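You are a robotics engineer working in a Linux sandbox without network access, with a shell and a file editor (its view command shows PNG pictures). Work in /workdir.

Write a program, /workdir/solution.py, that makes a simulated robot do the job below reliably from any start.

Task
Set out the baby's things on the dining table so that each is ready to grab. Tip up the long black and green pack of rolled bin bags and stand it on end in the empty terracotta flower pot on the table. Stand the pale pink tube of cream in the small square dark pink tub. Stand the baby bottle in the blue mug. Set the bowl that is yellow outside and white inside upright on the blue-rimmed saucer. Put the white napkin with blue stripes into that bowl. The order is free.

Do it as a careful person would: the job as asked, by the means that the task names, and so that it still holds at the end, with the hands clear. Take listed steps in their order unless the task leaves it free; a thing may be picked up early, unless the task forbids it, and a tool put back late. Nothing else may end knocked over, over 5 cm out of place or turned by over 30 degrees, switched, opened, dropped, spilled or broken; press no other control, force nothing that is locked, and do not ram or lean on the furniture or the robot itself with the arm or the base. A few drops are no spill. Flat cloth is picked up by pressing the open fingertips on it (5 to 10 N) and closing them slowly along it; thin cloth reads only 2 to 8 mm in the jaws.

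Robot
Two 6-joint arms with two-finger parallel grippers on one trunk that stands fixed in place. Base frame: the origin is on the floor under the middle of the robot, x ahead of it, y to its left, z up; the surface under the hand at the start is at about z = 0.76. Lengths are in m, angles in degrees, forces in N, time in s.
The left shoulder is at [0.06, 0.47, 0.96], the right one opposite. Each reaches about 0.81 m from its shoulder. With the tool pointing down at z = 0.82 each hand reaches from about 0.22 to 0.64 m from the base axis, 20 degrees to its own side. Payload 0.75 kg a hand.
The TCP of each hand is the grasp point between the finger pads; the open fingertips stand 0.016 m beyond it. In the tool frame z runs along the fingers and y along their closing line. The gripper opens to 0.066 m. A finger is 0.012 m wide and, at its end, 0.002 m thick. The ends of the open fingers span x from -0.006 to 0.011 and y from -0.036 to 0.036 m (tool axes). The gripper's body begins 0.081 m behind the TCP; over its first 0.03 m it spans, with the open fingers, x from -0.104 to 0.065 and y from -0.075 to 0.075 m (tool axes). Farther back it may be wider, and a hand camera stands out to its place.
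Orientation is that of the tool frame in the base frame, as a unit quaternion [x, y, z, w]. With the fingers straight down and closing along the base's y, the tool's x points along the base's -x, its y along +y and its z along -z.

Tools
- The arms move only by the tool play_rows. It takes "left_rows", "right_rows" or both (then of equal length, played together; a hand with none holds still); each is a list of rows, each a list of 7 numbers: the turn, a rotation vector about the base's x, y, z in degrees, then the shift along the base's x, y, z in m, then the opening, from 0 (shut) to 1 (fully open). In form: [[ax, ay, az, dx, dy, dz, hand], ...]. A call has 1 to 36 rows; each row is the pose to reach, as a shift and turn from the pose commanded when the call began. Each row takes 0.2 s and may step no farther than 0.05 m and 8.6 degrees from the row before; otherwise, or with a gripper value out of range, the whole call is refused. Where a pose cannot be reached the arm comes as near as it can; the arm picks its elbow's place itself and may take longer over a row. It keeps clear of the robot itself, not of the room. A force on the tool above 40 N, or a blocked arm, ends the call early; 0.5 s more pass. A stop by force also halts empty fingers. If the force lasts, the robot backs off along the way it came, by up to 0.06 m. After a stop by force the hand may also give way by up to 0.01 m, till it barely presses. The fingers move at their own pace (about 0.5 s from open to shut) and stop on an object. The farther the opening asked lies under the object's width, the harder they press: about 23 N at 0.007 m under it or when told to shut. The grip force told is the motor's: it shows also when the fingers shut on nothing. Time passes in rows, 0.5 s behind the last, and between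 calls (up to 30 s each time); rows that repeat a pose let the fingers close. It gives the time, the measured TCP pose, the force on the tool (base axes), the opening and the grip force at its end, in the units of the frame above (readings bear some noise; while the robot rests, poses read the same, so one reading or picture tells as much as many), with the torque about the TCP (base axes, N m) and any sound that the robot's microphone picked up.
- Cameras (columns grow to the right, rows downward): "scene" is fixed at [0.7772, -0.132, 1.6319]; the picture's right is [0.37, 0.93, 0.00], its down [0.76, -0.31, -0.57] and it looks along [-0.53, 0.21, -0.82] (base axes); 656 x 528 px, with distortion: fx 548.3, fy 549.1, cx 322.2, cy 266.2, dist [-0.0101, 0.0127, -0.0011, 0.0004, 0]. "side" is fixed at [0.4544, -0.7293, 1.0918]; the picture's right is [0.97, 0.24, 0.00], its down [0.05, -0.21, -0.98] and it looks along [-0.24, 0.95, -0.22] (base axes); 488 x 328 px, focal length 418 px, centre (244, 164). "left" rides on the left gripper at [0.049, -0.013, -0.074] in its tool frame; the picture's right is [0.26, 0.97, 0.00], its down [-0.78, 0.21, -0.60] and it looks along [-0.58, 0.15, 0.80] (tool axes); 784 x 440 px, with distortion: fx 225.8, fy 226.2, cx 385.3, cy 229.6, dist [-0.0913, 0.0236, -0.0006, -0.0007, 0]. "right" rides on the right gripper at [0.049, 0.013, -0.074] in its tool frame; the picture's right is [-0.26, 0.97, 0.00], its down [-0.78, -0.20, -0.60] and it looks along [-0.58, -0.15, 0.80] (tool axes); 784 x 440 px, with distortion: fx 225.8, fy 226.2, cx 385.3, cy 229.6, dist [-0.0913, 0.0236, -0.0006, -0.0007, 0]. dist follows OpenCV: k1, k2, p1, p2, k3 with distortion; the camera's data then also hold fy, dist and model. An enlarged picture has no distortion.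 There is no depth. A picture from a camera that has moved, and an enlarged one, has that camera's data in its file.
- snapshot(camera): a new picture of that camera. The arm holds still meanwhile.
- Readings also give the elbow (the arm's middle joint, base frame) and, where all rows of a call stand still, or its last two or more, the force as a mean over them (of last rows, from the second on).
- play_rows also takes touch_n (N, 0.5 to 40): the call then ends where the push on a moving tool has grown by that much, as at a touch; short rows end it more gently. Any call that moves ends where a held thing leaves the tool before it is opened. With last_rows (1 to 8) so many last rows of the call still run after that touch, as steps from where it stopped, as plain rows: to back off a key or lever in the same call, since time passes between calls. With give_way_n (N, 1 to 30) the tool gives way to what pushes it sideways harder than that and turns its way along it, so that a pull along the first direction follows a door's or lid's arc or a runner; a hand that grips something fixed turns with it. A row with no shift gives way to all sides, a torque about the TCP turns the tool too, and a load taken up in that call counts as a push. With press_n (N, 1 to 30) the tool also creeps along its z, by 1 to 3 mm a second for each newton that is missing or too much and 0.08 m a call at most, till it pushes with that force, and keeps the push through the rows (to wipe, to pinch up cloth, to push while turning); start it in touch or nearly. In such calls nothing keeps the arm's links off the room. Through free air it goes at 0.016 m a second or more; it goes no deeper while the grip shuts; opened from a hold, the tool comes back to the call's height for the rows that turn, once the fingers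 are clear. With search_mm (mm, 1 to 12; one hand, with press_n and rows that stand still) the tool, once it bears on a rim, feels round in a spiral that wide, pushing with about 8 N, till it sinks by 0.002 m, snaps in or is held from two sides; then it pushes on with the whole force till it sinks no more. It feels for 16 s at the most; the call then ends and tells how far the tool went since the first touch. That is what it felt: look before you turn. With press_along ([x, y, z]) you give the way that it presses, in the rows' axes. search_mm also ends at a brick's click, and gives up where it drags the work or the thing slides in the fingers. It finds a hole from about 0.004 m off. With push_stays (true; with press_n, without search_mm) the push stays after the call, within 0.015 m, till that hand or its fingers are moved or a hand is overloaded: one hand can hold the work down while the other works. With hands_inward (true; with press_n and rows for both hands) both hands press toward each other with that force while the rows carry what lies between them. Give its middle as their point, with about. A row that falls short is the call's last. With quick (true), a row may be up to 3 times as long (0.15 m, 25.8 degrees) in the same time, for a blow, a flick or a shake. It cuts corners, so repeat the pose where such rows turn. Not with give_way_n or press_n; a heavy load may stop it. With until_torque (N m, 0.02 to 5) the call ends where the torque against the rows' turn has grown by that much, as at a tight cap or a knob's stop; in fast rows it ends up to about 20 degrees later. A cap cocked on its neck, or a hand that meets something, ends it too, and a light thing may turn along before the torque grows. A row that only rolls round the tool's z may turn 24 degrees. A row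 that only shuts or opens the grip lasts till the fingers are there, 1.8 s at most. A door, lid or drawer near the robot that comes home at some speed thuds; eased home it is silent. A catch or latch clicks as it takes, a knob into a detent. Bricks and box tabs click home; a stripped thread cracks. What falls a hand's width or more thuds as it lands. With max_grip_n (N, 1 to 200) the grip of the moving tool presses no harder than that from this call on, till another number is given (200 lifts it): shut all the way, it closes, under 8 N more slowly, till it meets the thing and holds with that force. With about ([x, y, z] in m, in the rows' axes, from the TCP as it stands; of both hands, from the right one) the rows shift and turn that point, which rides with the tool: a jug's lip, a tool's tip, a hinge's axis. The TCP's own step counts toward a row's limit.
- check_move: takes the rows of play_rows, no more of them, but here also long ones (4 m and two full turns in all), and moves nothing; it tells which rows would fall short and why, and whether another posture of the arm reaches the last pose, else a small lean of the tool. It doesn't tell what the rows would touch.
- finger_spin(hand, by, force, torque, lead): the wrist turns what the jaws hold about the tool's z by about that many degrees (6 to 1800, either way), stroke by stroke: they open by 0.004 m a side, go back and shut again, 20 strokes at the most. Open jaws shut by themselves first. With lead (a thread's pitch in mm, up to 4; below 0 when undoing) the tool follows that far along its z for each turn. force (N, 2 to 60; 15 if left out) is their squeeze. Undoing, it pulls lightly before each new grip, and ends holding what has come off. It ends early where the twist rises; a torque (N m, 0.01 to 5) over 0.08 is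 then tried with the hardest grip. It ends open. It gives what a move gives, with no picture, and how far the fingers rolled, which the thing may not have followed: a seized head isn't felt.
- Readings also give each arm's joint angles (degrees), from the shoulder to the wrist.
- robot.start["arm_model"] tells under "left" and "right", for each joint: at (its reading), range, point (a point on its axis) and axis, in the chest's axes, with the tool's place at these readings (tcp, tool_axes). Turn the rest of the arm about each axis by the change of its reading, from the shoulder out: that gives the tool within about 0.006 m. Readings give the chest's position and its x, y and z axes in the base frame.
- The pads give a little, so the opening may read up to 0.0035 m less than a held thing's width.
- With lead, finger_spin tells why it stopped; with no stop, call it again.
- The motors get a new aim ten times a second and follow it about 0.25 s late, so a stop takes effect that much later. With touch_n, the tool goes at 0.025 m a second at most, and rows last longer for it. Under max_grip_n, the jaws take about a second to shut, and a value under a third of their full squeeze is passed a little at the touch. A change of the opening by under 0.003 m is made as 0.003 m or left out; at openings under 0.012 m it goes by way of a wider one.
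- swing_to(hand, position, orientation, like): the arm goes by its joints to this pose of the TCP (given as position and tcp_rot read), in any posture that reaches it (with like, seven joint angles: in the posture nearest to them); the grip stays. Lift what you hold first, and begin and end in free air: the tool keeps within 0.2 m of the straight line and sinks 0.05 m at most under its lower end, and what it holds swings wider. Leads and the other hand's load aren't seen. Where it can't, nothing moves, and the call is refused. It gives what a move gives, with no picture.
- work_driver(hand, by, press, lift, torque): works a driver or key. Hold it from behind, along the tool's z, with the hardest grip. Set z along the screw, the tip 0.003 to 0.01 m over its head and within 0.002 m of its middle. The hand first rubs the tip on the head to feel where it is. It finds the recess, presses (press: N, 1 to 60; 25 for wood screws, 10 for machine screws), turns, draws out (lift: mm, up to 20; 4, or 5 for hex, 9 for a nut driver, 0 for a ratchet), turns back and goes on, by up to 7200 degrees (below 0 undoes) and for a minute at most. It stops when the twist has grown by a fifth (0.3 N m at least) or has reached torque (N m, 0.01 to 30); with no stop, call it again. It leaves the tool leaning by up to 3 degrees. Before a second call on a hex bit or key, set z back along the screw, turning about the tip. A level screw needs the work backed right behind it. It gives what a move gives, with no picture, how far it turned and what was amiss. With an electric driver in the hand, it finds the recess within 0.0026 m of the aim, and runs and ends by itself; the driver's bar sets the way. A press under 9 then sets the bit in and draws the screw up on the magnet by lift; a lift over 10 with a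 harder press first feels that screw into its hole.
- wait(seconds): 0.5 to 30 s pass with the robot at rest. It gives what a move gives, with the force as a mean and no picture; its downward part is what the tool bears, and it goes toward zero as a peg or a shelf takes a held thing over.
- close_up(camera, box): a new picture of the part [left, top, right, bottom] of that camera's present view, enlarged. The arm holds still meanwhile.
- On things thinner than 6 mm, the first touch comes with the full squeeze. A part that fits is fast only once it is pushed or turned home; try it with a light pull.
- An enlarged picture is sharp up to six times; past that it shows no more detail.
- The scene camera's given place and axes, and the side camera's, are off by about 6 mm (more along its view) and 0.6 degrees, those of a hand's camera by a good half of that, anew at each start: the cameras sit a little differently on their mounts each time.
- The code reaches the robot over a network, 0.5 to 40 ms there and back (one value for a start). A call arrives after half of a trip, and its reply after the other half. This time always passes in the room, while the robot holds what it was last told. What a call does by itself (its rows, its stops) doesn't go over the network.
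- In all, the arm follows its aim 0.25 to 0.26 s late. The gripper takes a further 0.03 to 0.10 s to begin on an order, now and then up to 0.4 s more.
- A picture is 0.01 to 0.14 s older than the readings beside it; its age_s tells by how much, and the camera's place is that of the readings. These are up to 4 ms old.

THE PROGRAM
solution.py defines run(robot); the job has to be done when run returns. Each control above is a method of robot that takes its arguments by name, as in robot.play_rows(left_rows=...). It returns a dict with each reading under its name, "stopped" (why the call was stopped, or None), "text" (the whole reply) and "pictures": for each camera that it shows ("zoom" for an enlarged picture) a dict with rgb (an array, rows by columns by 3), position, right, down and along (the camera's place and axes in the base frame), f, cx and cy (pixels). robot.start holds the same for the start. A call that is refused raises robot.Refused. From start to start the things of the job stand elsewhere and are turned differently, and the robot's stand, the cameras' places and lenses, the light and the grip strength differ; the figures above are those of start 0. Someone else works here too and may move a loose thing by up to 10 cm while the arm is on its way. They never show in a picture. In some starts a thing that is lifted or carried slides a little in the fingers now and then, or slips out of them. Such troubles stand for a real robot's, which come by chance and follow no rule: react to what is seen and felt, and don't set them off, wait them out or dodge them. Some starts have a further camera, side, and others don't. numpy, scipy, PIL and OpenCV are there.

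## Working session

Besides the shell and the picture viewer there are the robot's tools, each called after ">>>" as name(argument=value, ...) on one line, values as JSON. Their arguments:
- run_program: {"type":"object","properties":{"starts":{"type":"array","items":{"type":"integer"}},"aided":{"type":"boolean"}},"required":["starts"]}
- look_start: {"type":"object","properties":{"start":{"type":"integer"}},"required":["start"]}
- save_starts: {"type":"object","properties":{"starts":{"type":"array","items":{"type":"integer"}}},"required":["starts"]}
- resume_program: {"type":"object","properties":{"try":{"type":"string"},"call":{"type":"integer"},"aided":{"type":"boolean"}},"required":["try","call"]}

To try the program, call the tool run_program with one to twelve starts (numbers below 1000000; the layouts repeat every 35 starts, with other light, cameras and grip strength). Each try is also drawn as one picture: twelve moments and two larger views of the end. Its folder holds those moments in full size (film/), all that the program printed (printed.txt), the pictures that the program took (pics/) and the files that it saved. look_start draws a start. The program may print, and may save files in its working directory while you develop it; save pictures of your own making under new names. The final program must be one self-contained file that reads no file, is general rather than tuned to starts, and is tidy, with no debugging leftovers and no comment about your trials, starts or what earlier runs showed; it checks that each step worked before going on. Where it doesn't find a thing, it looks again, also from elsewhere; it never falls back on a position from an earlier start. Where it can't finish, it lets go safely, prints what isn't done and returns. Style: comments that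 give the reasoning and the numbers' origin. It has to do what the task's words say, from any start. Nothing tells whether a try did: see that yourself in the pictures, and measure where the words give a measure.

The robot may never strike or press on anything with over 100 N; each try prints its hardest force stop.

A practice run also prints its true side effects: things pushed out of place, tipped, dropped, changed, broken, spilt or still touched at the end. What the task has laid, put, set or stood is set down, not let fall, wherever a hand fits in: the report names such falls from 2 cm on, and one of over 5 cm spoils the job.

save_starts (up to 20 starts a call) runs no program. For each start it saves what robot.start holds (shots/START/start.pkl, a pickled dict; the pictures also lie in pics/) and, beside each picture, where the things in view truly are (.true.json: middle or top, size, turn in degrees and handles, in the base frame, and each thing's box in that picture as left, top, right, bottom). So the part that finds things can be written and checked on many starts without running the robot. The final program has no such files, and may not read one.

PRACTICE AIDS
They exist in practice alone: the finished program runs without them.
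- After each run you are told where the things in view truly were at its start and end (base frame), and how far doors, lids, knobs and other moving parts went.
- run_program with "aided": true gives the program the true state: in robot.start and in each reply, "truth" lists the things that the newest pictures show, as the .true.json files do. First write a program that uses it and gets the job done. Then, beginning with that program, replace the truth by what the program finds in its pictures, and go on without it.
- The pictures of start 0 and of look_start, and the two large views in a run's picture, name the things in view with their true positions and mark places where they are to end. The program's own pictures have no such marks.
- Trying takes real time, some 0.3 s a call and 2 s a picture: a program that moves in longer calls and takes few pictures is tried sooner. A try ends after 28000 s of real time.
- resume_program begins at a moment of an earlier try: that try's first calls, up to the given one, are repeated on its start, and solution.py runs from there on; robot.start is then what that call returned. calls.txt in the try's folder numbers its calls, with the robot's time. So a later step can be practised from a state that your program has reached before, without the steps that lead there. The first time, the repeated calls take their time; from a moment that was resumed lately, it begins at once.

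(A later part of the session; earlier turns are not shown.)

```bash
cd /workdir && cat src/c_arm.py src/d_plan.py
```

```text
# --------------------------------------------------------------------- arms

# The arm as robot.start["arm_model"] describes it: waist, shoulder, elbow and a three-axis wrist.
SHOULDER = {"left": np.array([0.06, 0.47, 0.96]), "right": np.array([0.06, -0.47, 0.96])}
TO_ELBOW, TO_WRIST, TO_TCP = np.array([0.06, 0, 0.3]), 0.3, 0.2
STRETCH = 0.592                 # wrist from shoulder; the arm is straight at 0.606
# Joint ranges in degrees, less a margin; the wrist also stays bent, away from its singular posture.
LIMITS = np.radians([(-100, 100), (-60, 64), (25, 165), (-150, 150), (14, 118), (-165, 165)]).T
# A joint starts to move only once its command leads it by this much (measured, in degrees).
FRICTION = np.radians([0.2, 0.9, 0.6, 0.1, 0.35, 0.2]) * 0.8
DOWN = np.diag([-1.0, 1.0, -1.0])       # fingers straight down, closing along y


class Trouble(Exception):
    """A step did not work out; it is taken up again from a new look."""


class Slip(Trouble):
    """What the hand held is gone."""


def links(q, side):
    """Frames of the upper arm, the forearm and the tool for joint angles (..., 6)."""
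    a = np.moveaxis(np.degrees(q), -1, 0)
    upper = Pose(SHOULDER[side], turn("z", a[0]) @ turn("y", a[1]))
    fore = upper * Pose(TO_ELBOW, turn("y", a[2])) * Pose(R=turn("z", a[3]))
    return upper, fore, fore * Pose(TO_WRIST * UP, turn("y", a[4]) @ turn("z", a[5])) * Pose(TO_TCP * UP)


def joints(pose, side):
    """Joint angles for a tool pose, elbow up. Beyond its reach the arm comes out straight."""
    x, y, z = np.moveaxis(pose.backed(TO_TCP).p - SHOULDER[side], -1, 0)
    upper, crook = np.linalg.norm(TO_ELBOW), np.arctan2(TO_ELBOW[0], TO_ELBOW[2])
    bend = np.arccos(np.clip((x * x + y * y + z * z - upper ** 2 - TO_WRIST ** 2) / (2 * upper * TO_WRIST), -1, 1))
    waist, elbow = np.arctan2(y, x), bend + crook
    shoulder = np.arctan2(np.hypot(x, y), z) - np.arctan2(TO_WRIST * np.sin(bend), upper + TO_WRIST * np.cos(bend)) - crook
    M = turn("y", -np.degrees(shoulder + elbow)) @ turn("z", -np.degrees(waist)) @ pose.R
    return np.stack([waist, shoulder, elbow, np.arctan2(M[..., 1, 2], M[..., 0, 2]),
                     np.arccos(np.clip(M[..., 2, 2], -1, 1)), np.arctan2(M[..., 2, 1], -M[..., 2, 0])], -1)


def joint_margin(q):
    return np.minimum(q - LIMITS[0], LIMITS[1] - q).min(-1)


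def straight(start, end, count=8):
    return start.stepped(np.linspace(0, 1, count)[:, None] * start.step_to(end))


def apart(a, b):
    """Distance between two poses; a turn counts as it shows 0.1 m from the origin."""
    step = a.step_to(b)
    return np.hypot(0.1 * np.linalg.norm(step[:3]), np.linalg.norm(step[3:]))


class Arm(Body):
    """One arm. The hand truly lies up to 6 degrees from where it is read; that is carried as an
    offset on each joint, which the pictures of the hand's camera keep correcting."""

    def __init__(self, robot, side):
        super().__init__(None, side)
        self.robot, self.offset, self.lead = robot, np.zeros(6), np.zeros(6)
        self.opening, self.travelled = 1.0, np.zeros(6)
        self.read(robot.start)
        self.mount = self.pose.inv() * camera_pose(robot.start["pictures"][side])

    def read(self, reply):
        turned = Rotation.from_quat(reply[self.name + "_tcp_rot"]).as_matrix()
        self.q = joints(Pose(reply[self.name + "_position"], turned), self.name)
        self.width = reply[self.name + "_gripper_width"]
        self.correct(0)

    def correct(self, step):
        self.offset = self.offset + step
        self.place = links(self.q + self.offset, self.name)[2]

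    def basis(self):
        return self.pose.step_to(links(self.q + self.offset + 1e-5 * np.eye(6), self.name)[2]).T / 1e-5

    def pieces(self):
        """The arm as convex point sets in the base frame."""
        upper, fore, tool = links(self.q + self.offset, self.name)
        return [upper.apply(UPPER_ARM), fore.apply(FOREARM)] + [tool.apply(p) for p in fingers(self.width) + HAND_BODY]

    def play(self, steps, openings, **options):
        rows = np.c_[np.degrees(steps[:, :3]), steps[:, 3:], np.ones(len(steps)) * openings]
        try:
            reply = self.robot.play_rows(**{self.name + "_rows": rows.tolist()}, **options)
        except self.robot.Refused as refusal:
            raise Trouble(refusal) from None
        before = self.q
        self.read(reply)
        self.travelled += abs(self.q - before)
        self.opening = rows[-1, 6]
        if reply["stopped"] or any("short" in key for key in reply):
            self.lead = np.zeros(6)
            reason = reply["stopped"] or "the %s arm fell short" % self.name
            raise (Slip if "left the tool" in reason else Trouble)(reason)
        return reply

    def follow(self, path, pace):
        """Move along an array of true tool poses, by about `pace` metres a row."""
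        way = joints(path, self.name) - self.offset
        way[0] = self.q
        steps = path[:-1].step_to(path[1:])
        turns = np.maximum(np.linalg.norm(steps[:, :3], axis=1), abs(np.diff(way, axis=0)).max(1))
        run = np.r_[0, np.cumsum(np.maximum(np.linalg.norm(steps[:, 3:], axis=1) / pace, turns / np.radians(5)) + 1e-6)]
        # One more row at each end for a soft start and stop.
        count = int(np.ceil(run[-1])) + 2
        advance = np.cumsum(np.minimum(np.minimum(np.arange(count), np.arange(count)[::-1]) + 0.5, 1.5))
        wanted = np.stack([np.interp(advance / advance[-1] * run[-1], run, angles) for angles in way.T], 1)
        # The arm's sag changes along a long way, so the last rows of one are a call of their own that makes up for it.
        cut = count - 6 if count > 16 else count
        reached = self.q
        for part in np.array_split(wanted[:cut], -(-cut // 36)) + [wanted[cut:]] * (cut < count):
            start, last, commands = links(self.q + self.lead, self.name)[2], self.q, []
            fading = np.maximum(1 - np.arange(1, len(part) + 1) / 4, 0)[:, None] * (self.q - reached)
            reached = part[-1]
            for q in part + fading:
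                # Each joint's command leads it in the way it is to go, so that friction leaves no lag.
                self.lead = self.lead + np.clip(np.clip(self.lead + 5 * (q - last), -FRICTION, FRICTION) - self.lead,
                                                -FRICTION, FRICTION)
                commands.append(q + self.lead)
                last = q
            self.play(start.step_to(links(np.array(commands), self.name)[2]), self.opening)

    def miss(self, pose):
        return apart(self.pose, pose)

    def go(self, pose, pace=0.012, tries=1):
        """Straight move; with more tries, it is repeated until the readings agree to 1.5 mm."""
        for _ in range(tries):
            self.follow(straight(self.pose, pose), pace)
            if self.miss(pose) < 0.0015:
                break

    def set_width(self, width, rows=3, **options):
        openings = np.linspace(self.opening, width / WIDEST, rows + 1)[1:]
        return self.play(np.zeros((rows + 2, 6)), np.r_[openings, openings[-1], openings[-1]], **options)


# ----------------------------------------------------------------- planning

# Room to keep free beyond the shapes above: the mug's handle, whichever way it points, and the bottle's neck.
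KEEP_OFF = {"mug": [Part(rings((50, 18), (70, 38), (70, 60), (52, 77), n=16))], "bottle": [Part(rings((27, 80), (24, 120), n=16))]}
BODY_SKIN = np.vstack([skin(points, 0.02) for points in HAND_BODY])
FOREARM_SKIN = skin(FOREARM, 0.025)
SKINS = {name: np.vstack([skin(part.points, 0.015) for part in parts if part.planes is not None])
         for name, parts in SHAPES.items()}

# For each thing: where it goes, the height of its foot there, and its grip force in N.
JOBS = {"tube": ("tub", 0.004, 12), "bottle": ("mug", 0.011, 20), "pack": ("pot", 0.007, 30), "bowl": ("saucer", 0.010, 30)}
STAND_OFF = 0.06        # the hand comes and leaves along its fingers by this much
LIFT = 0.03
YAWS = np.arange(0, 360, 10)


def hand_skin(width):
    return np.vstack([BODY_SKIN] + [skin(points, 0.012) for points in fingers(width)])


def unease(clearance):
    """Cost of passing this near to something; places are known to some 3 mm."""
    return 20 * np.exp(-np.maximum(clearance, -0.005) / 0.008) + 100 * (clearance < 0.002)


class Room:
    """Distance to the nearest obstacle, up to FAR, on a grid over the table."""
    CELL, FAR = 0.004, 0.044
    LOW, SIZE = np.array([0.0, -0.4, 0.75]), np.array([190, 270, 70])

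    def __init__(self, things):
        axes = [(low + self.CELL * np.arange(n)).astype(np.float32) for low, n in zip(self.LOW, self.SIZE)]
        x, y, z = np.meshgrid(*axes, indexing="ij", sparse=True)
        plate = np.hypot(np.maximum(x - PLATE_EDGE[0], 0), np.maximum(z - PLATE_EDGE[1], 0))
        # The far side of the table is taken by a plant and, toward the wall on the left, by soft toys.
        beyond = np.minimum(np.minimum(0.72 - x, 0.65 - y), np.maximum(0.61 - x, 0.38 - y))
        # The table's height is known exactly, so a third of the usual distance will do there.
        self.grid = np.minimum(np.minimum(plate, 3 * (z - TABLE)), np.minimum(beyond, self.FAR))
        for thing in things:
            for part in SHAPES[thing.name] + KEEP_OFF.get(thing.name, []):
                if part.planes is not None:
                    corners = thing.pose.apply(part.points)
                    region = tuple(map(slice, self.cell(corners.min(0) - self.FAR), self.cell(corners.max(0) + self.FAR)))
                    points = np.stack(np.meshgrid(*(a[r] for a, r in zip(axes, region)), indexing="ij"), -1)
                    self.grid[region] = np.minimum(self.grid[region], part.distance(thing.pose.local(points)))

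    def cell(self, points):
        return np.clip(((points - self.LOW) / self.CELL + 0.5).astype(int), 0, self.SIZE - 1)

    def clearance(self, poses, points):
        return self.grid[tuple(np.moveaxis(self.cell(poses.apply(points)), -1, 0))].min(-1)

    def cost(self, side, poses, points):
        """Cost of each of an array of tool poses: infinite out of reach; high near obstacles, near joint
        limits, and with the forearm rolled, where the wrist's play makes the hand's pose less sure."""
        q = joints(poses, side)
        margin = joint_margin(q)
        cost = np.full(len(q), np.inf)
        for some in np.array_split(np.flatnonzero(margin > 0), 1 + len(q) // 500):
            clear = np.minimum(self.clearance(poses[some], points), self.clearance(links(q[some], side)[1], FOREARM_SKIN))
            cost[some] = unease(clear) + 2 * np.exp(-margin[some] / np.radians(6)) + 0.7 * abs(q[some, 3])
        return cost

    def visit_cost(self, side, tools, points, rise):
        """Cost of coming to the tool poses along the fingers and of rising from them, or the other way round."""
        cost = self.cost(side, tools, points)
        some = np.flatnonzero(cost < np.inf)
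        for by in (STAND_OFF / 2, STAND_OFF):
            cost[some] = np.maximum(cost[some], self.cost(side, tools[some].backed(by), points))
        cost[some] += self.cost(side, tools[some].shifted(rise * UP), points)
        return cost


def footings(thing):
    """Frames with the origin at the end that is to be the foot and z toward the other end; x is up
    where the thing lies. Only the pack may stand on either end."""
    own = thing.pose
    ends = [own, own * Pose(HEIGHT[thing.name] * UP, turn("x", 180))]
    if not thing.lying:
        return [min(ends, key=lambda end: end.p[2])]
    return [end * Pose(R=turn("z", np.degrees(np.arctan2(end.R[2, 1], end.R[2, 0]))))
            for end in ends[:1 + (thing.name == "pack")]]


def grip_poses(height, around, tilt, flip=0):
    """Tool poses on a thing's axis. At tilt 0 the fingers point to the foot, at 90 square across the axis."""
    return Pose(height[:, None] * UP, turn("z", around) @ turn("y", tilt) @ DOWN @ turn("z", flip))


# The pack is held on the full roll, far enough up to keep the fingers over the pot's rim and its end
# clear of the palm; the bottle by its collar; the tube near its top.
GRIP_HEIGHTS = {"pack": [0.133, 0.143], "bottle": [0.124], "tube": [0.092]}


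def grips(name, lying):
    """Ways to hold a thing, in the frame of its footing: the tool poses as it is taken and as it is
    carried, the cost of each, and the opening to come with."""
    tilts = np.arange(-90, 91, 7.5)
    if name == "bowl":      # the wall 9 mm under the rim, where it leans out by 16 degrees
        around, tilt, flip = grid(YAWS, tilts[abs(tilts) < 55], [0, 180])
        wall = Pose(R=turn("z", around)) * Pose((0, 0.061, 0.056), turn("x", -16))
        poses = wall * grip_poses(0 * tilt, 0, tilt, flip)
        return poses, poses, (tilt / 25) ** 2, np.full(len(tilt), 0.036)
    if lying:
        # Held lightly near one end, a lying thing swings down between the pads as that end is raised;
        # only the tube is too light for that. The camera had best be on the side that sees it (flip 0).
        around, tilt, last, flip, height = grid(np.arange(-15, 16, 5), tilts[tilts >= 45], [30, 45], [0, 180], GRIP_HEIGHTS[name])
        last = tilt if name == "tube" else last
        back = max(0.024 - LYING[name][1], 0)       # keeps the fingertips off the table
        taken, held = (grip_poses(height, around, each, flip).backed(back) for each in (tilt, last))
        cost, width = (around / 15) ** 2 + flip / 60 + ((tilt - last) / 60) ** 2, np.full(len(tilt), WIDEST)
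    else:
        around, tilt, height = grid(np.arange(0, 360, 15 if name == "bottle" else 90), tilts, GRIP_HEIGHTS[name])
        taken = held = grip_poses(height, around, tilt)
        across = (name == "tube") & (around % 180 == 0)     # across its thickness the tube has twice the play
        cost, width = (tilt / 50) ** 2 + 2.0 * ~across, np.where(across, 0.056, WIDEST)
    for poses in (taken, held):
        cost = cost + unease(np.min([part.distance(poses.apply(BODY_SKIN)).min(-1) for part in SHAPES[name][:2]], 0)) / 2
    return taken, held, cost, width


def tipping(thing, footing, taken, held):
    """Tool poses, straight up, that raise a lying thing to 65 degrees while its foot stays on the table.

    First it swings in the fingers, while gravity's lever is long; then the hand turns with it."""
    angles = np.linspace(0, 65, 9)
    turned = footing * Pose(R=turn("y", angles))
    lowest = turned.apply(footing.local(thing.pose.apply(SKINS[thing.name])))[..., 2].min(1)
    swing = taken.step_to(held)
    tools = turned * taken.stepped(np.minimum(np.radians(angles) / (np.linalg.norm(swing[:3]) + 1e-6), 1)[:, None] * swing)
    return Pose(tools.p[0] + (tools.p[:, 2] - tools.p[0, 2] + lowest[0] - lowest)[:, None] * UP, tools.R)


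def hover_height(name):
    """Height above its seat at which the thing's foot clears the rim by 20 mm."""
    return HEIGHT[JOBS[name][0]] - JOBS[name][1] + 0.02


def seat(name, holder, yaw):
    """Where the thing's footing is to end. The pack cannot stand free on its sealed edge: it is leant
    against the pot's rim, with its foot toward that side so that it stays steep."""
    lean = Pose((-0.010, 0, 0), turn("y", -9)) if name == "pack" else Pose()
    return holder.pose * Pose(JOBS[name][1] * UP, turn("z", yaw)) * lean


class Plan:
    """One way to take a thing: the arm and its opening, the thing's footing (in its own frame), and the
    tool's pose on that footing as the thing is taken and as it is carried."""

    def __init__(self, cost=np.inf, side=None, width=None, footing=None, taken=None, held=None):
        self.cost, self.side, self.width = cost, side, width
        self.footing, self.taken, self.held = footing, taken, held

    def grasp(self, thing):
        return thing.pose * self.footing * self.taken

    def raising(self, thing):
        """Tool poses from the grasp until the thing is on end, with its foot still where it rests."""
        if thing.lying:
            return tipping(thing, thing.pose * self.footing, self.taken, self.held)
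        return stack([self.grasp(thing)] * 2)


def taking_costs(thing, room, choices, failed=()):
    """For each arm, footing and opening, the cost of all the grips; those like a failed plan's cost more."""
    taken, _, own_cost, widths = choices
    for side in SHOULDER:
        for footing in footings(thing):
            for width in np.unique(widths):
                these = np.flatnonzero((widths == width) & (own_cost < 20))
                tools = footing * taken[these]
                cost = own_cost[these] + room.visit_cost(side, tools, hand_skin(width), LIFT)
                for plan in failed:
                    cost += 4 * (plan.side == side) * (abs(tools.R - plan.grasp(thing).R).max((1, 2)) < 0.25)
                order = np.argsort(cost)
                yield side, footing, width, these[order], cost[order]


def plan_move(thing, holder, room, failed=()):
    """The cheapest way to take the thing and to set it into its holder."""
    name, best = thing.name, Plan()
    taken, held, _, _ = choices = grips(name, thing.lying)
    for side, footing, width, these, cost in taking_costs(thing, room, choices, failed):
        points = hand_skin(width)
        for k, so_far in zip(these[:60], cost):
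            if so_far + 1 >= best.cost:
                break
            plan = Plan(so_far, side, width, thing.pose.inv() * footing, taken[k], held[k])
            path, placed = plan.raising(thing), seat(name, holder, YAWS) * held[k]
            swing = abs(joints(placed, side) - joints(path[-1], side)).max(1)
            plan.cost += (room.visit_cost(side, placed, points, hover_height(name)) + 0.5 * swing).min()
            plan.cost += room.cost(side, path[1:], points).max() if thing.lying else 0
            best = min(best, plan, key=lambda each: each.cost)
    return best


def plan_drag(pack, room, failed=()):
    """Close to the base plate there is no room for the fingers to go deep round the lying pack. A
    shallow, slanting pinch is enough to draw it out. Returns that pinch and where to take it."""
    around, tilt, flip, height, back = grid(np.arange(-40, 41, 5), [60, 75, 90], [0, 180], [0.105, 0.125, 0.145], [0.008, 0.012])
    pinches = grip_poses(height, around, tilt, flip).backed(back)
    best = Plan()
    choices = pinches, pinches, (around / 30) ** 2 + 200 * back + 20 * height, np.full(len(back), 0.06)
    for side, footing, width, these, cost in taking_costs(pack, room, choices, failed):
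        if cost[0] < best.cost:
            best = Plan(cost[0], side, width, pack.pose.inv() * footing, pinches[these[0]])
    if best.side is None:
        return best, None
    pinch = best.grasp(pack)
    yaw, dx, dy = grid([-20, -10, 0, 10, 20], np.arange(-0.03, 0.051, 0.01), np.arange(-0.06, 0.061, 0.02))
    goals = Pose(pinch.p + np.c_[dx, dy, 0 * dx], turn("z", yaw) @ pinch.R)
    halfway = pinch.stepped(pinch.step_to(goals) / 2)
    body = pinch.local(pack.pose.apply(SKINS["pack"]))[pack.pose.apply(SKINS["pack"])[:, 2] > TABLE + 0.012]
    cost = 30 * np.hypot(dx, dy) + abs(yaw) / 20 + room.visit_cost(best.side, goals, hand_skin(best.width), LIFT) / 2
    for poses in (halfway, goals):
        cost += (unease(room.clearance(poses, body)) + room.cost(best.side, poses, hand_skin(0.05))) / 2
    choices = grips("pack", True)
    few = np.argsort(cost)[:50]
    later = [min(each[0] for *_, each in taking_costs(Body(goals[k] * pinch.inv() * pack.pose, "pack"), room, choices)) for k in few]
    return best, goals[few[np.argmin(cost[few] + 2 * np.array(later))]]


def within_reach(poses, side):
    """The poses, drawn level toward the shoulder as far as the arm's length asks."""
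    wrist = poses.backed(TO_TCP).p - SHOULDER[side]
    allowed = np.sqrt(np.maximum(STRETCH ** 2 - wrist[..., 2:] ** 2, 1e-4))
    return poses.shifted(wrist * [1, 1, 0] * np.minimum(allowed / np.linalg.norm(wrist[..., :2], axis=-1, keepdims=True) - 1, 0))


def plan_route(side, start, end, room, points):
    """A path up, across and down: the lowest and shortest that keeps the points (tool frame) clear.

    The hand turns as it would with all joints running evenly, so no joint meets its limit on the way."""
    s = np.linspace(0, 1, 30)[:, None]
    turned = links(joints(start, side) * (1 - s) + joints(end, side) * s, side)[2].R
    aside = np.sin(np.pi * s) * unit(np.cross(UP, end.p - start.p))
    best = (np.inf, None)
    for bulge in (0, 0.05, -0.05, 0.1, -0.1, 0.15, -0.15):
        level = Pose(start.p * (1 - s) + end.p * s + bulge * aside, turned)
        lowest = level.apply(points)[..., 2:].min(1)
        for floor in TABLE + np.arange(0.035, 0.26, 0.02):
            across = within_reach(level.shifted(np.maximum(floor - lowest, 0) * UP), side)
            path = stack([*straight(start, across[0])[:-1], *across, *straight(across[-1], end)[1:]])
            lengths = np.linalg.norm(np.diff(path.p, axis=0), axis=1)
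            cost = np.minimum(room.cost(side, path, points), 1000)[1:]
            jump = abs(np.diff(joints(path, side), axis=0)).max()
            total = (cost * (lengths + 0.002)).sum() / 0.05 + 8 * lengths.sum() + 1000 * (jump > 0.6)
            best = min(best, (total, path), key=lambda pair: pair[0])
    return best
```

```bash
cd /workdir && cat build.sh dev/debug.py dev/P.py dev/m1.py dev/L.py; ls runs | tail -20; ls runs/015_start39 | head -80
```

```text
#!/bin/bash
cd /workdir
if [ "$1" = final ]; then cat src/[a-z]_*.py > solution.py; else cat src/[a-z]_*.py $1 dev/debug.py > solution.py; fi
python3 -c "import ast;ast.parse(open('solution.py').read())" && wc -l solution.py


# ======================= development wrapper (not part of the final program)
import pickle as _pk, traceback as _tb, time as _time
np.set_printoptions(precision=1, suppress=True, linewidth=200)
_NAMES={'roll of bin bags':'pack','flower pot':'pot','hand cream tube':'tube','sponge caddy':'tub','baby bottle':'bottle','tea mug':'mug','breakfast bowl':'bowl','saucer':'saucer','tissue box':'tissue box','napkin':'napkin'}
_L=open('log.txt','w',buffering=1); _D={'truth':{}, 'n':0, 't':0, 'moves':[], 'looks':0, 'calls':0}
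def _log(*a): print('%5.1f #%d'%(_D['t'],_D['calls']),*a,file=_L)
class _Spy:
    def __init__(s,r): s.r=r; s.start=r.start; s.Refused=r.Refused; s._t(r.start)
    def _t(s,o):
        _D['t']=o.get('t',_D['t'])
        for t in o.get('truth',[]) or []:
            if t['name'] in _NAMES: _D['truth'][_NAMES[t['name']]]=dict(t,n=_D['looks'])
    def __getattr__(s,k):
        f=getattr(s.r,k)
        def g(**kw):
            _D['calls']+=1; t0=_time.time(); o=f(**kw); s._t(o); _D.setdefault('real',{}).setdefault(k+kw.get('camera',''),[]).append(_time.time()-t0)
            if k=='play_rows' and (o['stopped'] or any('short' in x for x in o) or 'sound' in o['text'].lower() or 0): _log('REPLY',o['text'].replace('\n',' | ')[:(900 if 'press_n' in kw else 330)])
            return o
        return g
def _mid(t): return t.pose.apply(np.array([0,0,HEIGHT[t.name]/2]))
def _draw(view,things):
    im=np.clip(view.rgb[...,::-1]*(0.6+0.4*view.free[...,None]),0,255).astype(np.uint8).copy()
    for t in traces([view],things,things):
        off,fits=t.match(3)
        for u,o,f,sc in zip(t.uv,off,fits,t.scale):
            cv2.circle(im,tuple((u*16).astype(int).tolist()),16,(0,255,0) if f>.3 and abs(o)<1.3+.8*sc else (0,0,255),-1,cv2.LINE_AA,4)
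    return im
_look=World.look
def _look2(self,arm,*a,**k):
    _D['looks']+=1; before=arm.pose; st={n:(t.pose,t.carrier and t.carrier.name) for n,t in self.things.items()}
    _look(self,arm,*a,**k); views=self.views
    s=before.step_to(arm.pose); txt=''
    ref=[]
    for n,t in self.things.items():
        T=_D['truth'].get(n)
        if T and 'centre' in T and T['n']==_D['looks']:
            c=np.array(T['centre'],float)
            if n=='mug': c[:2]-=.0143*np.array([np.cos(np.radians(T['yaw'])),np.sin(np.radians(T['yaw']))])
            ref.append((n,_mid(t)-c,T))
    m=np.median([r[1] for r in ref],0)*[1,1,0] if ref else 0
    for n,e,T in ref:
        t=self.things[n]
        if t.carrier or np.linalg.norm((e-m)[:2])>.003: txt+=' | %s%s err %s tilt %.0f/%s z %.3f'%(n,'*' if t.carrier else '',(e-m)*1000,np.degrees(np.arccos(min(1,abs(t.pose.R[2,2])))),T.get('tilt'),T['centre'][2])
    for n,t in self.things.items():
        if t.carrier: txt+=' sup %s %.2f/%d'%((n,)+support(views,t,self.all()))
    _log('look',_D['looks'],arm.name,'hand by',np.degrees(s[:3]),s[3:]*1000,'shift',np.round(m*1000,0),txt)
    ims=[_draw(v,self.all()) for v in views]; H=max(i.shape[0] for i in ims)
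    cv2.imwrite('look%03d.jpg'%_D['looks'],np.hstack([np.pad(i,((0,H-i.shape[0]),(0,0),(0,0))) for i in ims]),[1,80])
World.look=_look2
_survey=World.survey
def _survey2(self):
    _survey(self); views=self.views
    _log('survey',' '.join('%s %.2f'%(n,merit(views,t,self.all())) for n,t in self.things.items()),'MISSING' if self.missing() else '',self.missing() or '')
    ims=[_draw(v,self.all()) for v in views]; H=max(i.shape[0] for i in ims)
    cv2.imwrite('look000.jpg',np.hstack([np.pad(i,((0,H-i.shape[0]),(0,0),(0,0))) for i in ims]),[1,80])
World.survey=_survey2
_seek=World.seek
def _seek2(self,name,views):
    old=self.things.get(name); m=old and merit(views,old,self.all()); old=old and _mid(old); t0=_time.process_time(); r=_seek(self,name,views)
    if old is not None: _log('seek',name,'%.2f'%m,'%.1fs'%(_time.process_time()-t0),*(('->%.2f'%merit(views,self.things[name],self.all()),'by',(_mid(self.things[name])-old)*1000,'tilt %.0f'%np.degrees(np.arccos(min(1,abs(self.things[name].pose.R[2,2]))))) if r else ('kept',)))
    elif not r or _D['looks']: _log('seek',name,'found' if r else 'not found',r and _mid(self.things[name])*1000)
    return r
World.seek=_seek2
_follow=Arm.follow
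def _follow2(self,path,pace,*a,**k):
    q0,l0=self.q.copy(),self.lead.copy()
    try: return _follow(self,path,pace,*a,**k)
    finally:
        s=path[-1].step_to(self.pose); want=joints(path[-1],self.name)-self.offset
        _D['moves'].append((self.name,q0,l0,want,self.lead.copy(),self.q.copy(),self.width))
        _log('  move',self.name,'to',path[-1].p*1000,'tilt %.0f'%np.degrees(np.arccos(-path[-1].R[2,2].clip(-1,1))),'len %.0f'%(1000*np.linalg.norm(np.diff(path.p,axis=0),axis=1).sum()),'top %.0f'%(1000*path.p[:,2].max()),'err',np.degrees(s[:3]),s[3:]*1000,'w %.1f'%(self.width*1000))
Arm.follow=_follow2
_sw=Arm.set_width
def _sw2(self,width,*a,**k):
    p=self.pose; r=_sw(self,width,*a,**k); _log('  width %.0f -> %.1f'%(width*1000,self.width*1000),'force',r[self.name+'_grasp_force'],'hand moved',(self.pose.p-p.p)*1000); return r
Arm.set_width=_sw2
_pm=plan_move
def plan_move(thing,*a,**k):
    p=_pm(thing,*a,**k); _log('PLAN',thing.name,p.side,'cost %.1f'%p.cost,p.side and (p.grasp(thing).R[:,2]*100,p.taken.p*1000,p.held.R[:,2]*100,p.width)); return p
_pr=plan_route
def plan_route(*a,**k):
    r=_pr(*a,**k)
    if r[0]>15: _log('  route cost %.1f'%r[0])
    return r
_nab=World.napkin_at_bowl
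def _nab2(self):
    r=_nab(self); _log('BOWL share %.3f out %.1f cm2'%(r[0],1e4*np.linalg.norm(r[1],axis=1).sum()),r[1].sum(0)*1e4,'table',len(self.napkin()),_D['truth'].get('napkin',{}).get('corners')); return r
World.napkin_at_bowl=_nab2
_ho=hand_over
def hand_over(*a):
    r=_ho(*a); _log('  hand_over',r.p*1000,'closing',r.R[:,1]); return r
_play=Arm.play
def _play2(self,*a,**k):
    r=_play(self,*a,**k)
    if 'press_n' in k: _log('  press',self.pose.p*1000,'w %.1f'%(self.width*1000),r[self.name+'_wrist_force'])
    return r
Arm.play=_play2
_print=print
def print(*a,**k):
    _print(*a,**k)
    if 'file' not in k: _log('PRINT',*a)
_run=run
def run(robot):
    t0=_time.time()
    try: _run(_Spy(robot))
    except Exception: _log(_tb.format_exc()); print(_tb.format_exc()[-600:])
    _pk.dump(_D,open('dbg.pkl','wb')); _log('END real %.0f s'%(_time.time()-t0),{k:(len(v),round(sum(v))) for k,v in _D.get('real',{}).items()})
import glob
for _f in sorted(glob.glob('/workdir/src/[a-z]_*.py')): exec(compile(open(_f).read(),_f,'exec'))
import pickle,json,time
np.set_printoptions(precision=2,suppress=True,linewidth=200)
NAMES={'roll of bin bags':'pack','flower pot':'pot','hand cream tube':'tube','sponge caddy':'tub','baby bottle':'bottle','tea mug':'mug','breakfast bowl':'bowl','saucer':'saucer','tissue box':'tissue box'}
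def truth_things(T):
    out={}
    for t in T:
        if t['name'] in NAMES and 'centre' in t:
            n=NAMES[t['name']]; x,y=t['centre'][:2]
            if n=='mug': x-=.0143*np.cos(np.radians(t['yaw'])); y-=.0143*np.sin(np.radians(t['yaw']))
            out[n]=Body(resting(n,n=='pack',x,y,t['yaw']+90*(n=='tissue box')),n)
    return out
def start_truth(i):
    T={}
    for c in('left','right','side','scene'): T.update(truth_things(json.load(open(f'shots/{i}/pics/000_{c}.true.json'))['things']))
    return T
def mid(t): return t.pose.apply(np.array([0,0,HEIGHT[t.name]/2]))
def draw(view,things,k=1,match=True):
    im=cv2.resize(np.clip(view.rgb[...,::-1]*(0.5+0.5*view.free[...,None]),0,255).astype(np.uint8),None,fx=k,fy=k,interpolation=cv2.INTER_CUBIC)
    for t in traces([view],things,things):
        off,fits=t.match(3)
        for u,o,f,sc in zip(t.uv,off,fits,t.scale):
            cv2.circle(im,tuple((((u+.5)*k-.5)*16).astype(int).tolist()),16,(0,255,0) if f>.3 and abs(o)<1.3+.8*sc else (0,0,255),-1,cv2.LINE_AA,4)
    return im
class _R:
    def snapshot(s,camera): return s.start
def saved_world(i):
    things,cams,arms=pickle.load(open('view/worlds.pkl','rb'))[i]
    r=_R(); r.start=pickle.load(open(f'shots/{i}/start.pkl','rb')); w=World.__new__(World); w.robot=r
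    w.things={n:Body(Pose(*v),n) for n,v in things.items()}; w.cameras=[Body(Pose(*v),n) for n,v in zip(('scene','side'),cams)]
    w.arms={s:Arm(r,s) for s in arms}
    for s,a in w.arms.items(): a.correct(arms[s][0]); a.mount=Pose(*arms[s][1:])
    return w,[w.view(b) for b in w.cameras+list(w.arms.values())]
import sys; sys.path.insert(0,'dev')
from P import *
def parts(views,thing,things):
    out={}
    for t in traces(views,[thing],things):
        off,fits=t.match(3); hit=np.minimum(1.5*fits,1)*(abs(off)<1.3+.8*t.scale)
        im=t.view.like(t.colour); ins=sample(im,t.uv-2*t.normal); outs=sample(im,t.uv+2*t.normal)
        blind=np.minimum(ins,outs)*(1-hit)*(t.colour!='line')
        out.setdefault(t.colour,np.zeros(4)); out[t.colour]+=t.weight*np.array([hit.sum(),len(hit),blind.sum(),ins.sum()])
    return out
name=sys.argv[1]
for i in map(int,sys.argv[2:]):
    w,V=saved_world(i); T=start_truth(i)[name]
    for label,views in (('all',V),('fix',V[:len(w.cameras)])):
        others=w.all(name); res=[]
        cands=[w.things[name].pose] if name in w.things else []
        for near in (None,np.array([.22,.35,.78]),np.array([.22,-.1,.78]),np.array([.62,.3,.78])):
            cands+=on_table(name,views,name=='pack',near)[:3]
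        for p in cands:
            m,b=best_of(name,[p],None,views,others)
            if b is None: continue
            P_=parts(views,b,others+[b]); a=sum(P_.values()); g=P_.get('green',np.zeros(4))
            res.append((np.linalg.norm(mid(b)-mid(T))<.025,m,a[0]/(a[1]-.6*a[2]+10),g[3]/(g[1]+3),a[3]/max(a[1],1)))
        tr=max([r for r in res if r[0]],key=lambda r:r[1],default=None); fa=max([r for r in res if not r[0]],key=lambda r:r[1],default=None)
        print(i,label,'true',tr and np.array(tr[1:]),'false',fa and np.array(fa[1:]),flush=True)
#!/usr/bin/env python3
"""condensed log: L.py run [t0 t1] [-m]"""
import sys,re
a=[x for x in sys.argv[1:] if not x.startswith('-')]; t0,t1=(float(a[1]),float(a[2])) if len(a)>2 else (0,1e9)
for l in open(f'/workdir/runs/{a[0]}/log.txt'):
    l=l.rstrip()
    try: t=float(l.split()[0])
    except: print(l); continue
    if not t0<=t<=t1: continue
    if '  move' in l and '-m' not in sys.argv: continue
    if '-s' in sys.argv and (' look ' in l or ' width' in l or 'kept' in l or 'hand_over' in l): continue
    l=re.sub(r'np.float64|array','',l); l=re.sub(r'\s+',' ',l); l=re.sub(r'\[ ','[',l); l=re.sub(r'shift \[[^\]]*\]','',l)
    if '-a' not in sys.argv:
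        parts=l.split(' | ')
        if ' look ' in l: l=re.sub(r'hand by \[[^\]]*\]','',parts[0])+' '.join(' | '+re.sub(r' sup.*','',p) for p in parts[1:] if any(k in p.split()[0] for k in sys.argv[1:] +[x[2:] for x in sys.argv if x.startswith('--')]) or abs(max(map(float,re.findall(r'-?[\d.]+',re.search(r'\[(.*?)\]',p)[1])),key=abs))>5)+' '+' '.join(re.findall(r'sup \w+ [\d./]+',l) if '-u' in sys.argv else [])
    print(l[:260])
003_start0
004_start0
004_start17
004_start9
005_start1
005_start2
006_start0
007_start12
008_start33
009_start25
010_start0
011_start0
012_start0
013_start0
014_start0
015_start39
015_start54
015_start71
015_start78
calls.txt
dbg.pkl
film
film.png
log.txt
look000.jpg
look001.jpg
look002.jpg
look003.jpg
look004.jpg
look005.jpg
look006.jpg
look007.jpg
look008.jpg
look009.jpg
look010.jpg
look011.jpg
look012.jpg
look013.jpg
look014.jpg
look015.jpg
look016.jpg
look017.jpg
look018.jpg
look019.jpg
look020.jpg
look021.jpg
look022.jpg
look023.jpg
look024.jpg
look025.jpg
look026.jpg
look027.jpg
look028.jpg
look029.jpg
look030.jpg
look031.jpg
look032.jpg
look033.jpg
look034.jpg
look035.jpg
look036.jpg
look037.jpg
look038.jpg
look039.jpg
look040.jpg
look041.jpg
look042.jpg
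look043.jpg
look044.jpg
look045.jpg
look046.jpg
look047.jpg
look048.jpg
look049.jpg
look050.jpg
look051.jpg
look052.jpg
look053.jpg
look054.jpg
look055.jpg
look056.jpg
look057.jpg
look058.jpg
look059.jpg
look060.jpg
look061.jpg
look062.jpg
look063.jpg
look064.jpg
look065.jpg
look066.jpg
look067.jpg
look068.jpg
pics
printed.txt
solution.py
```

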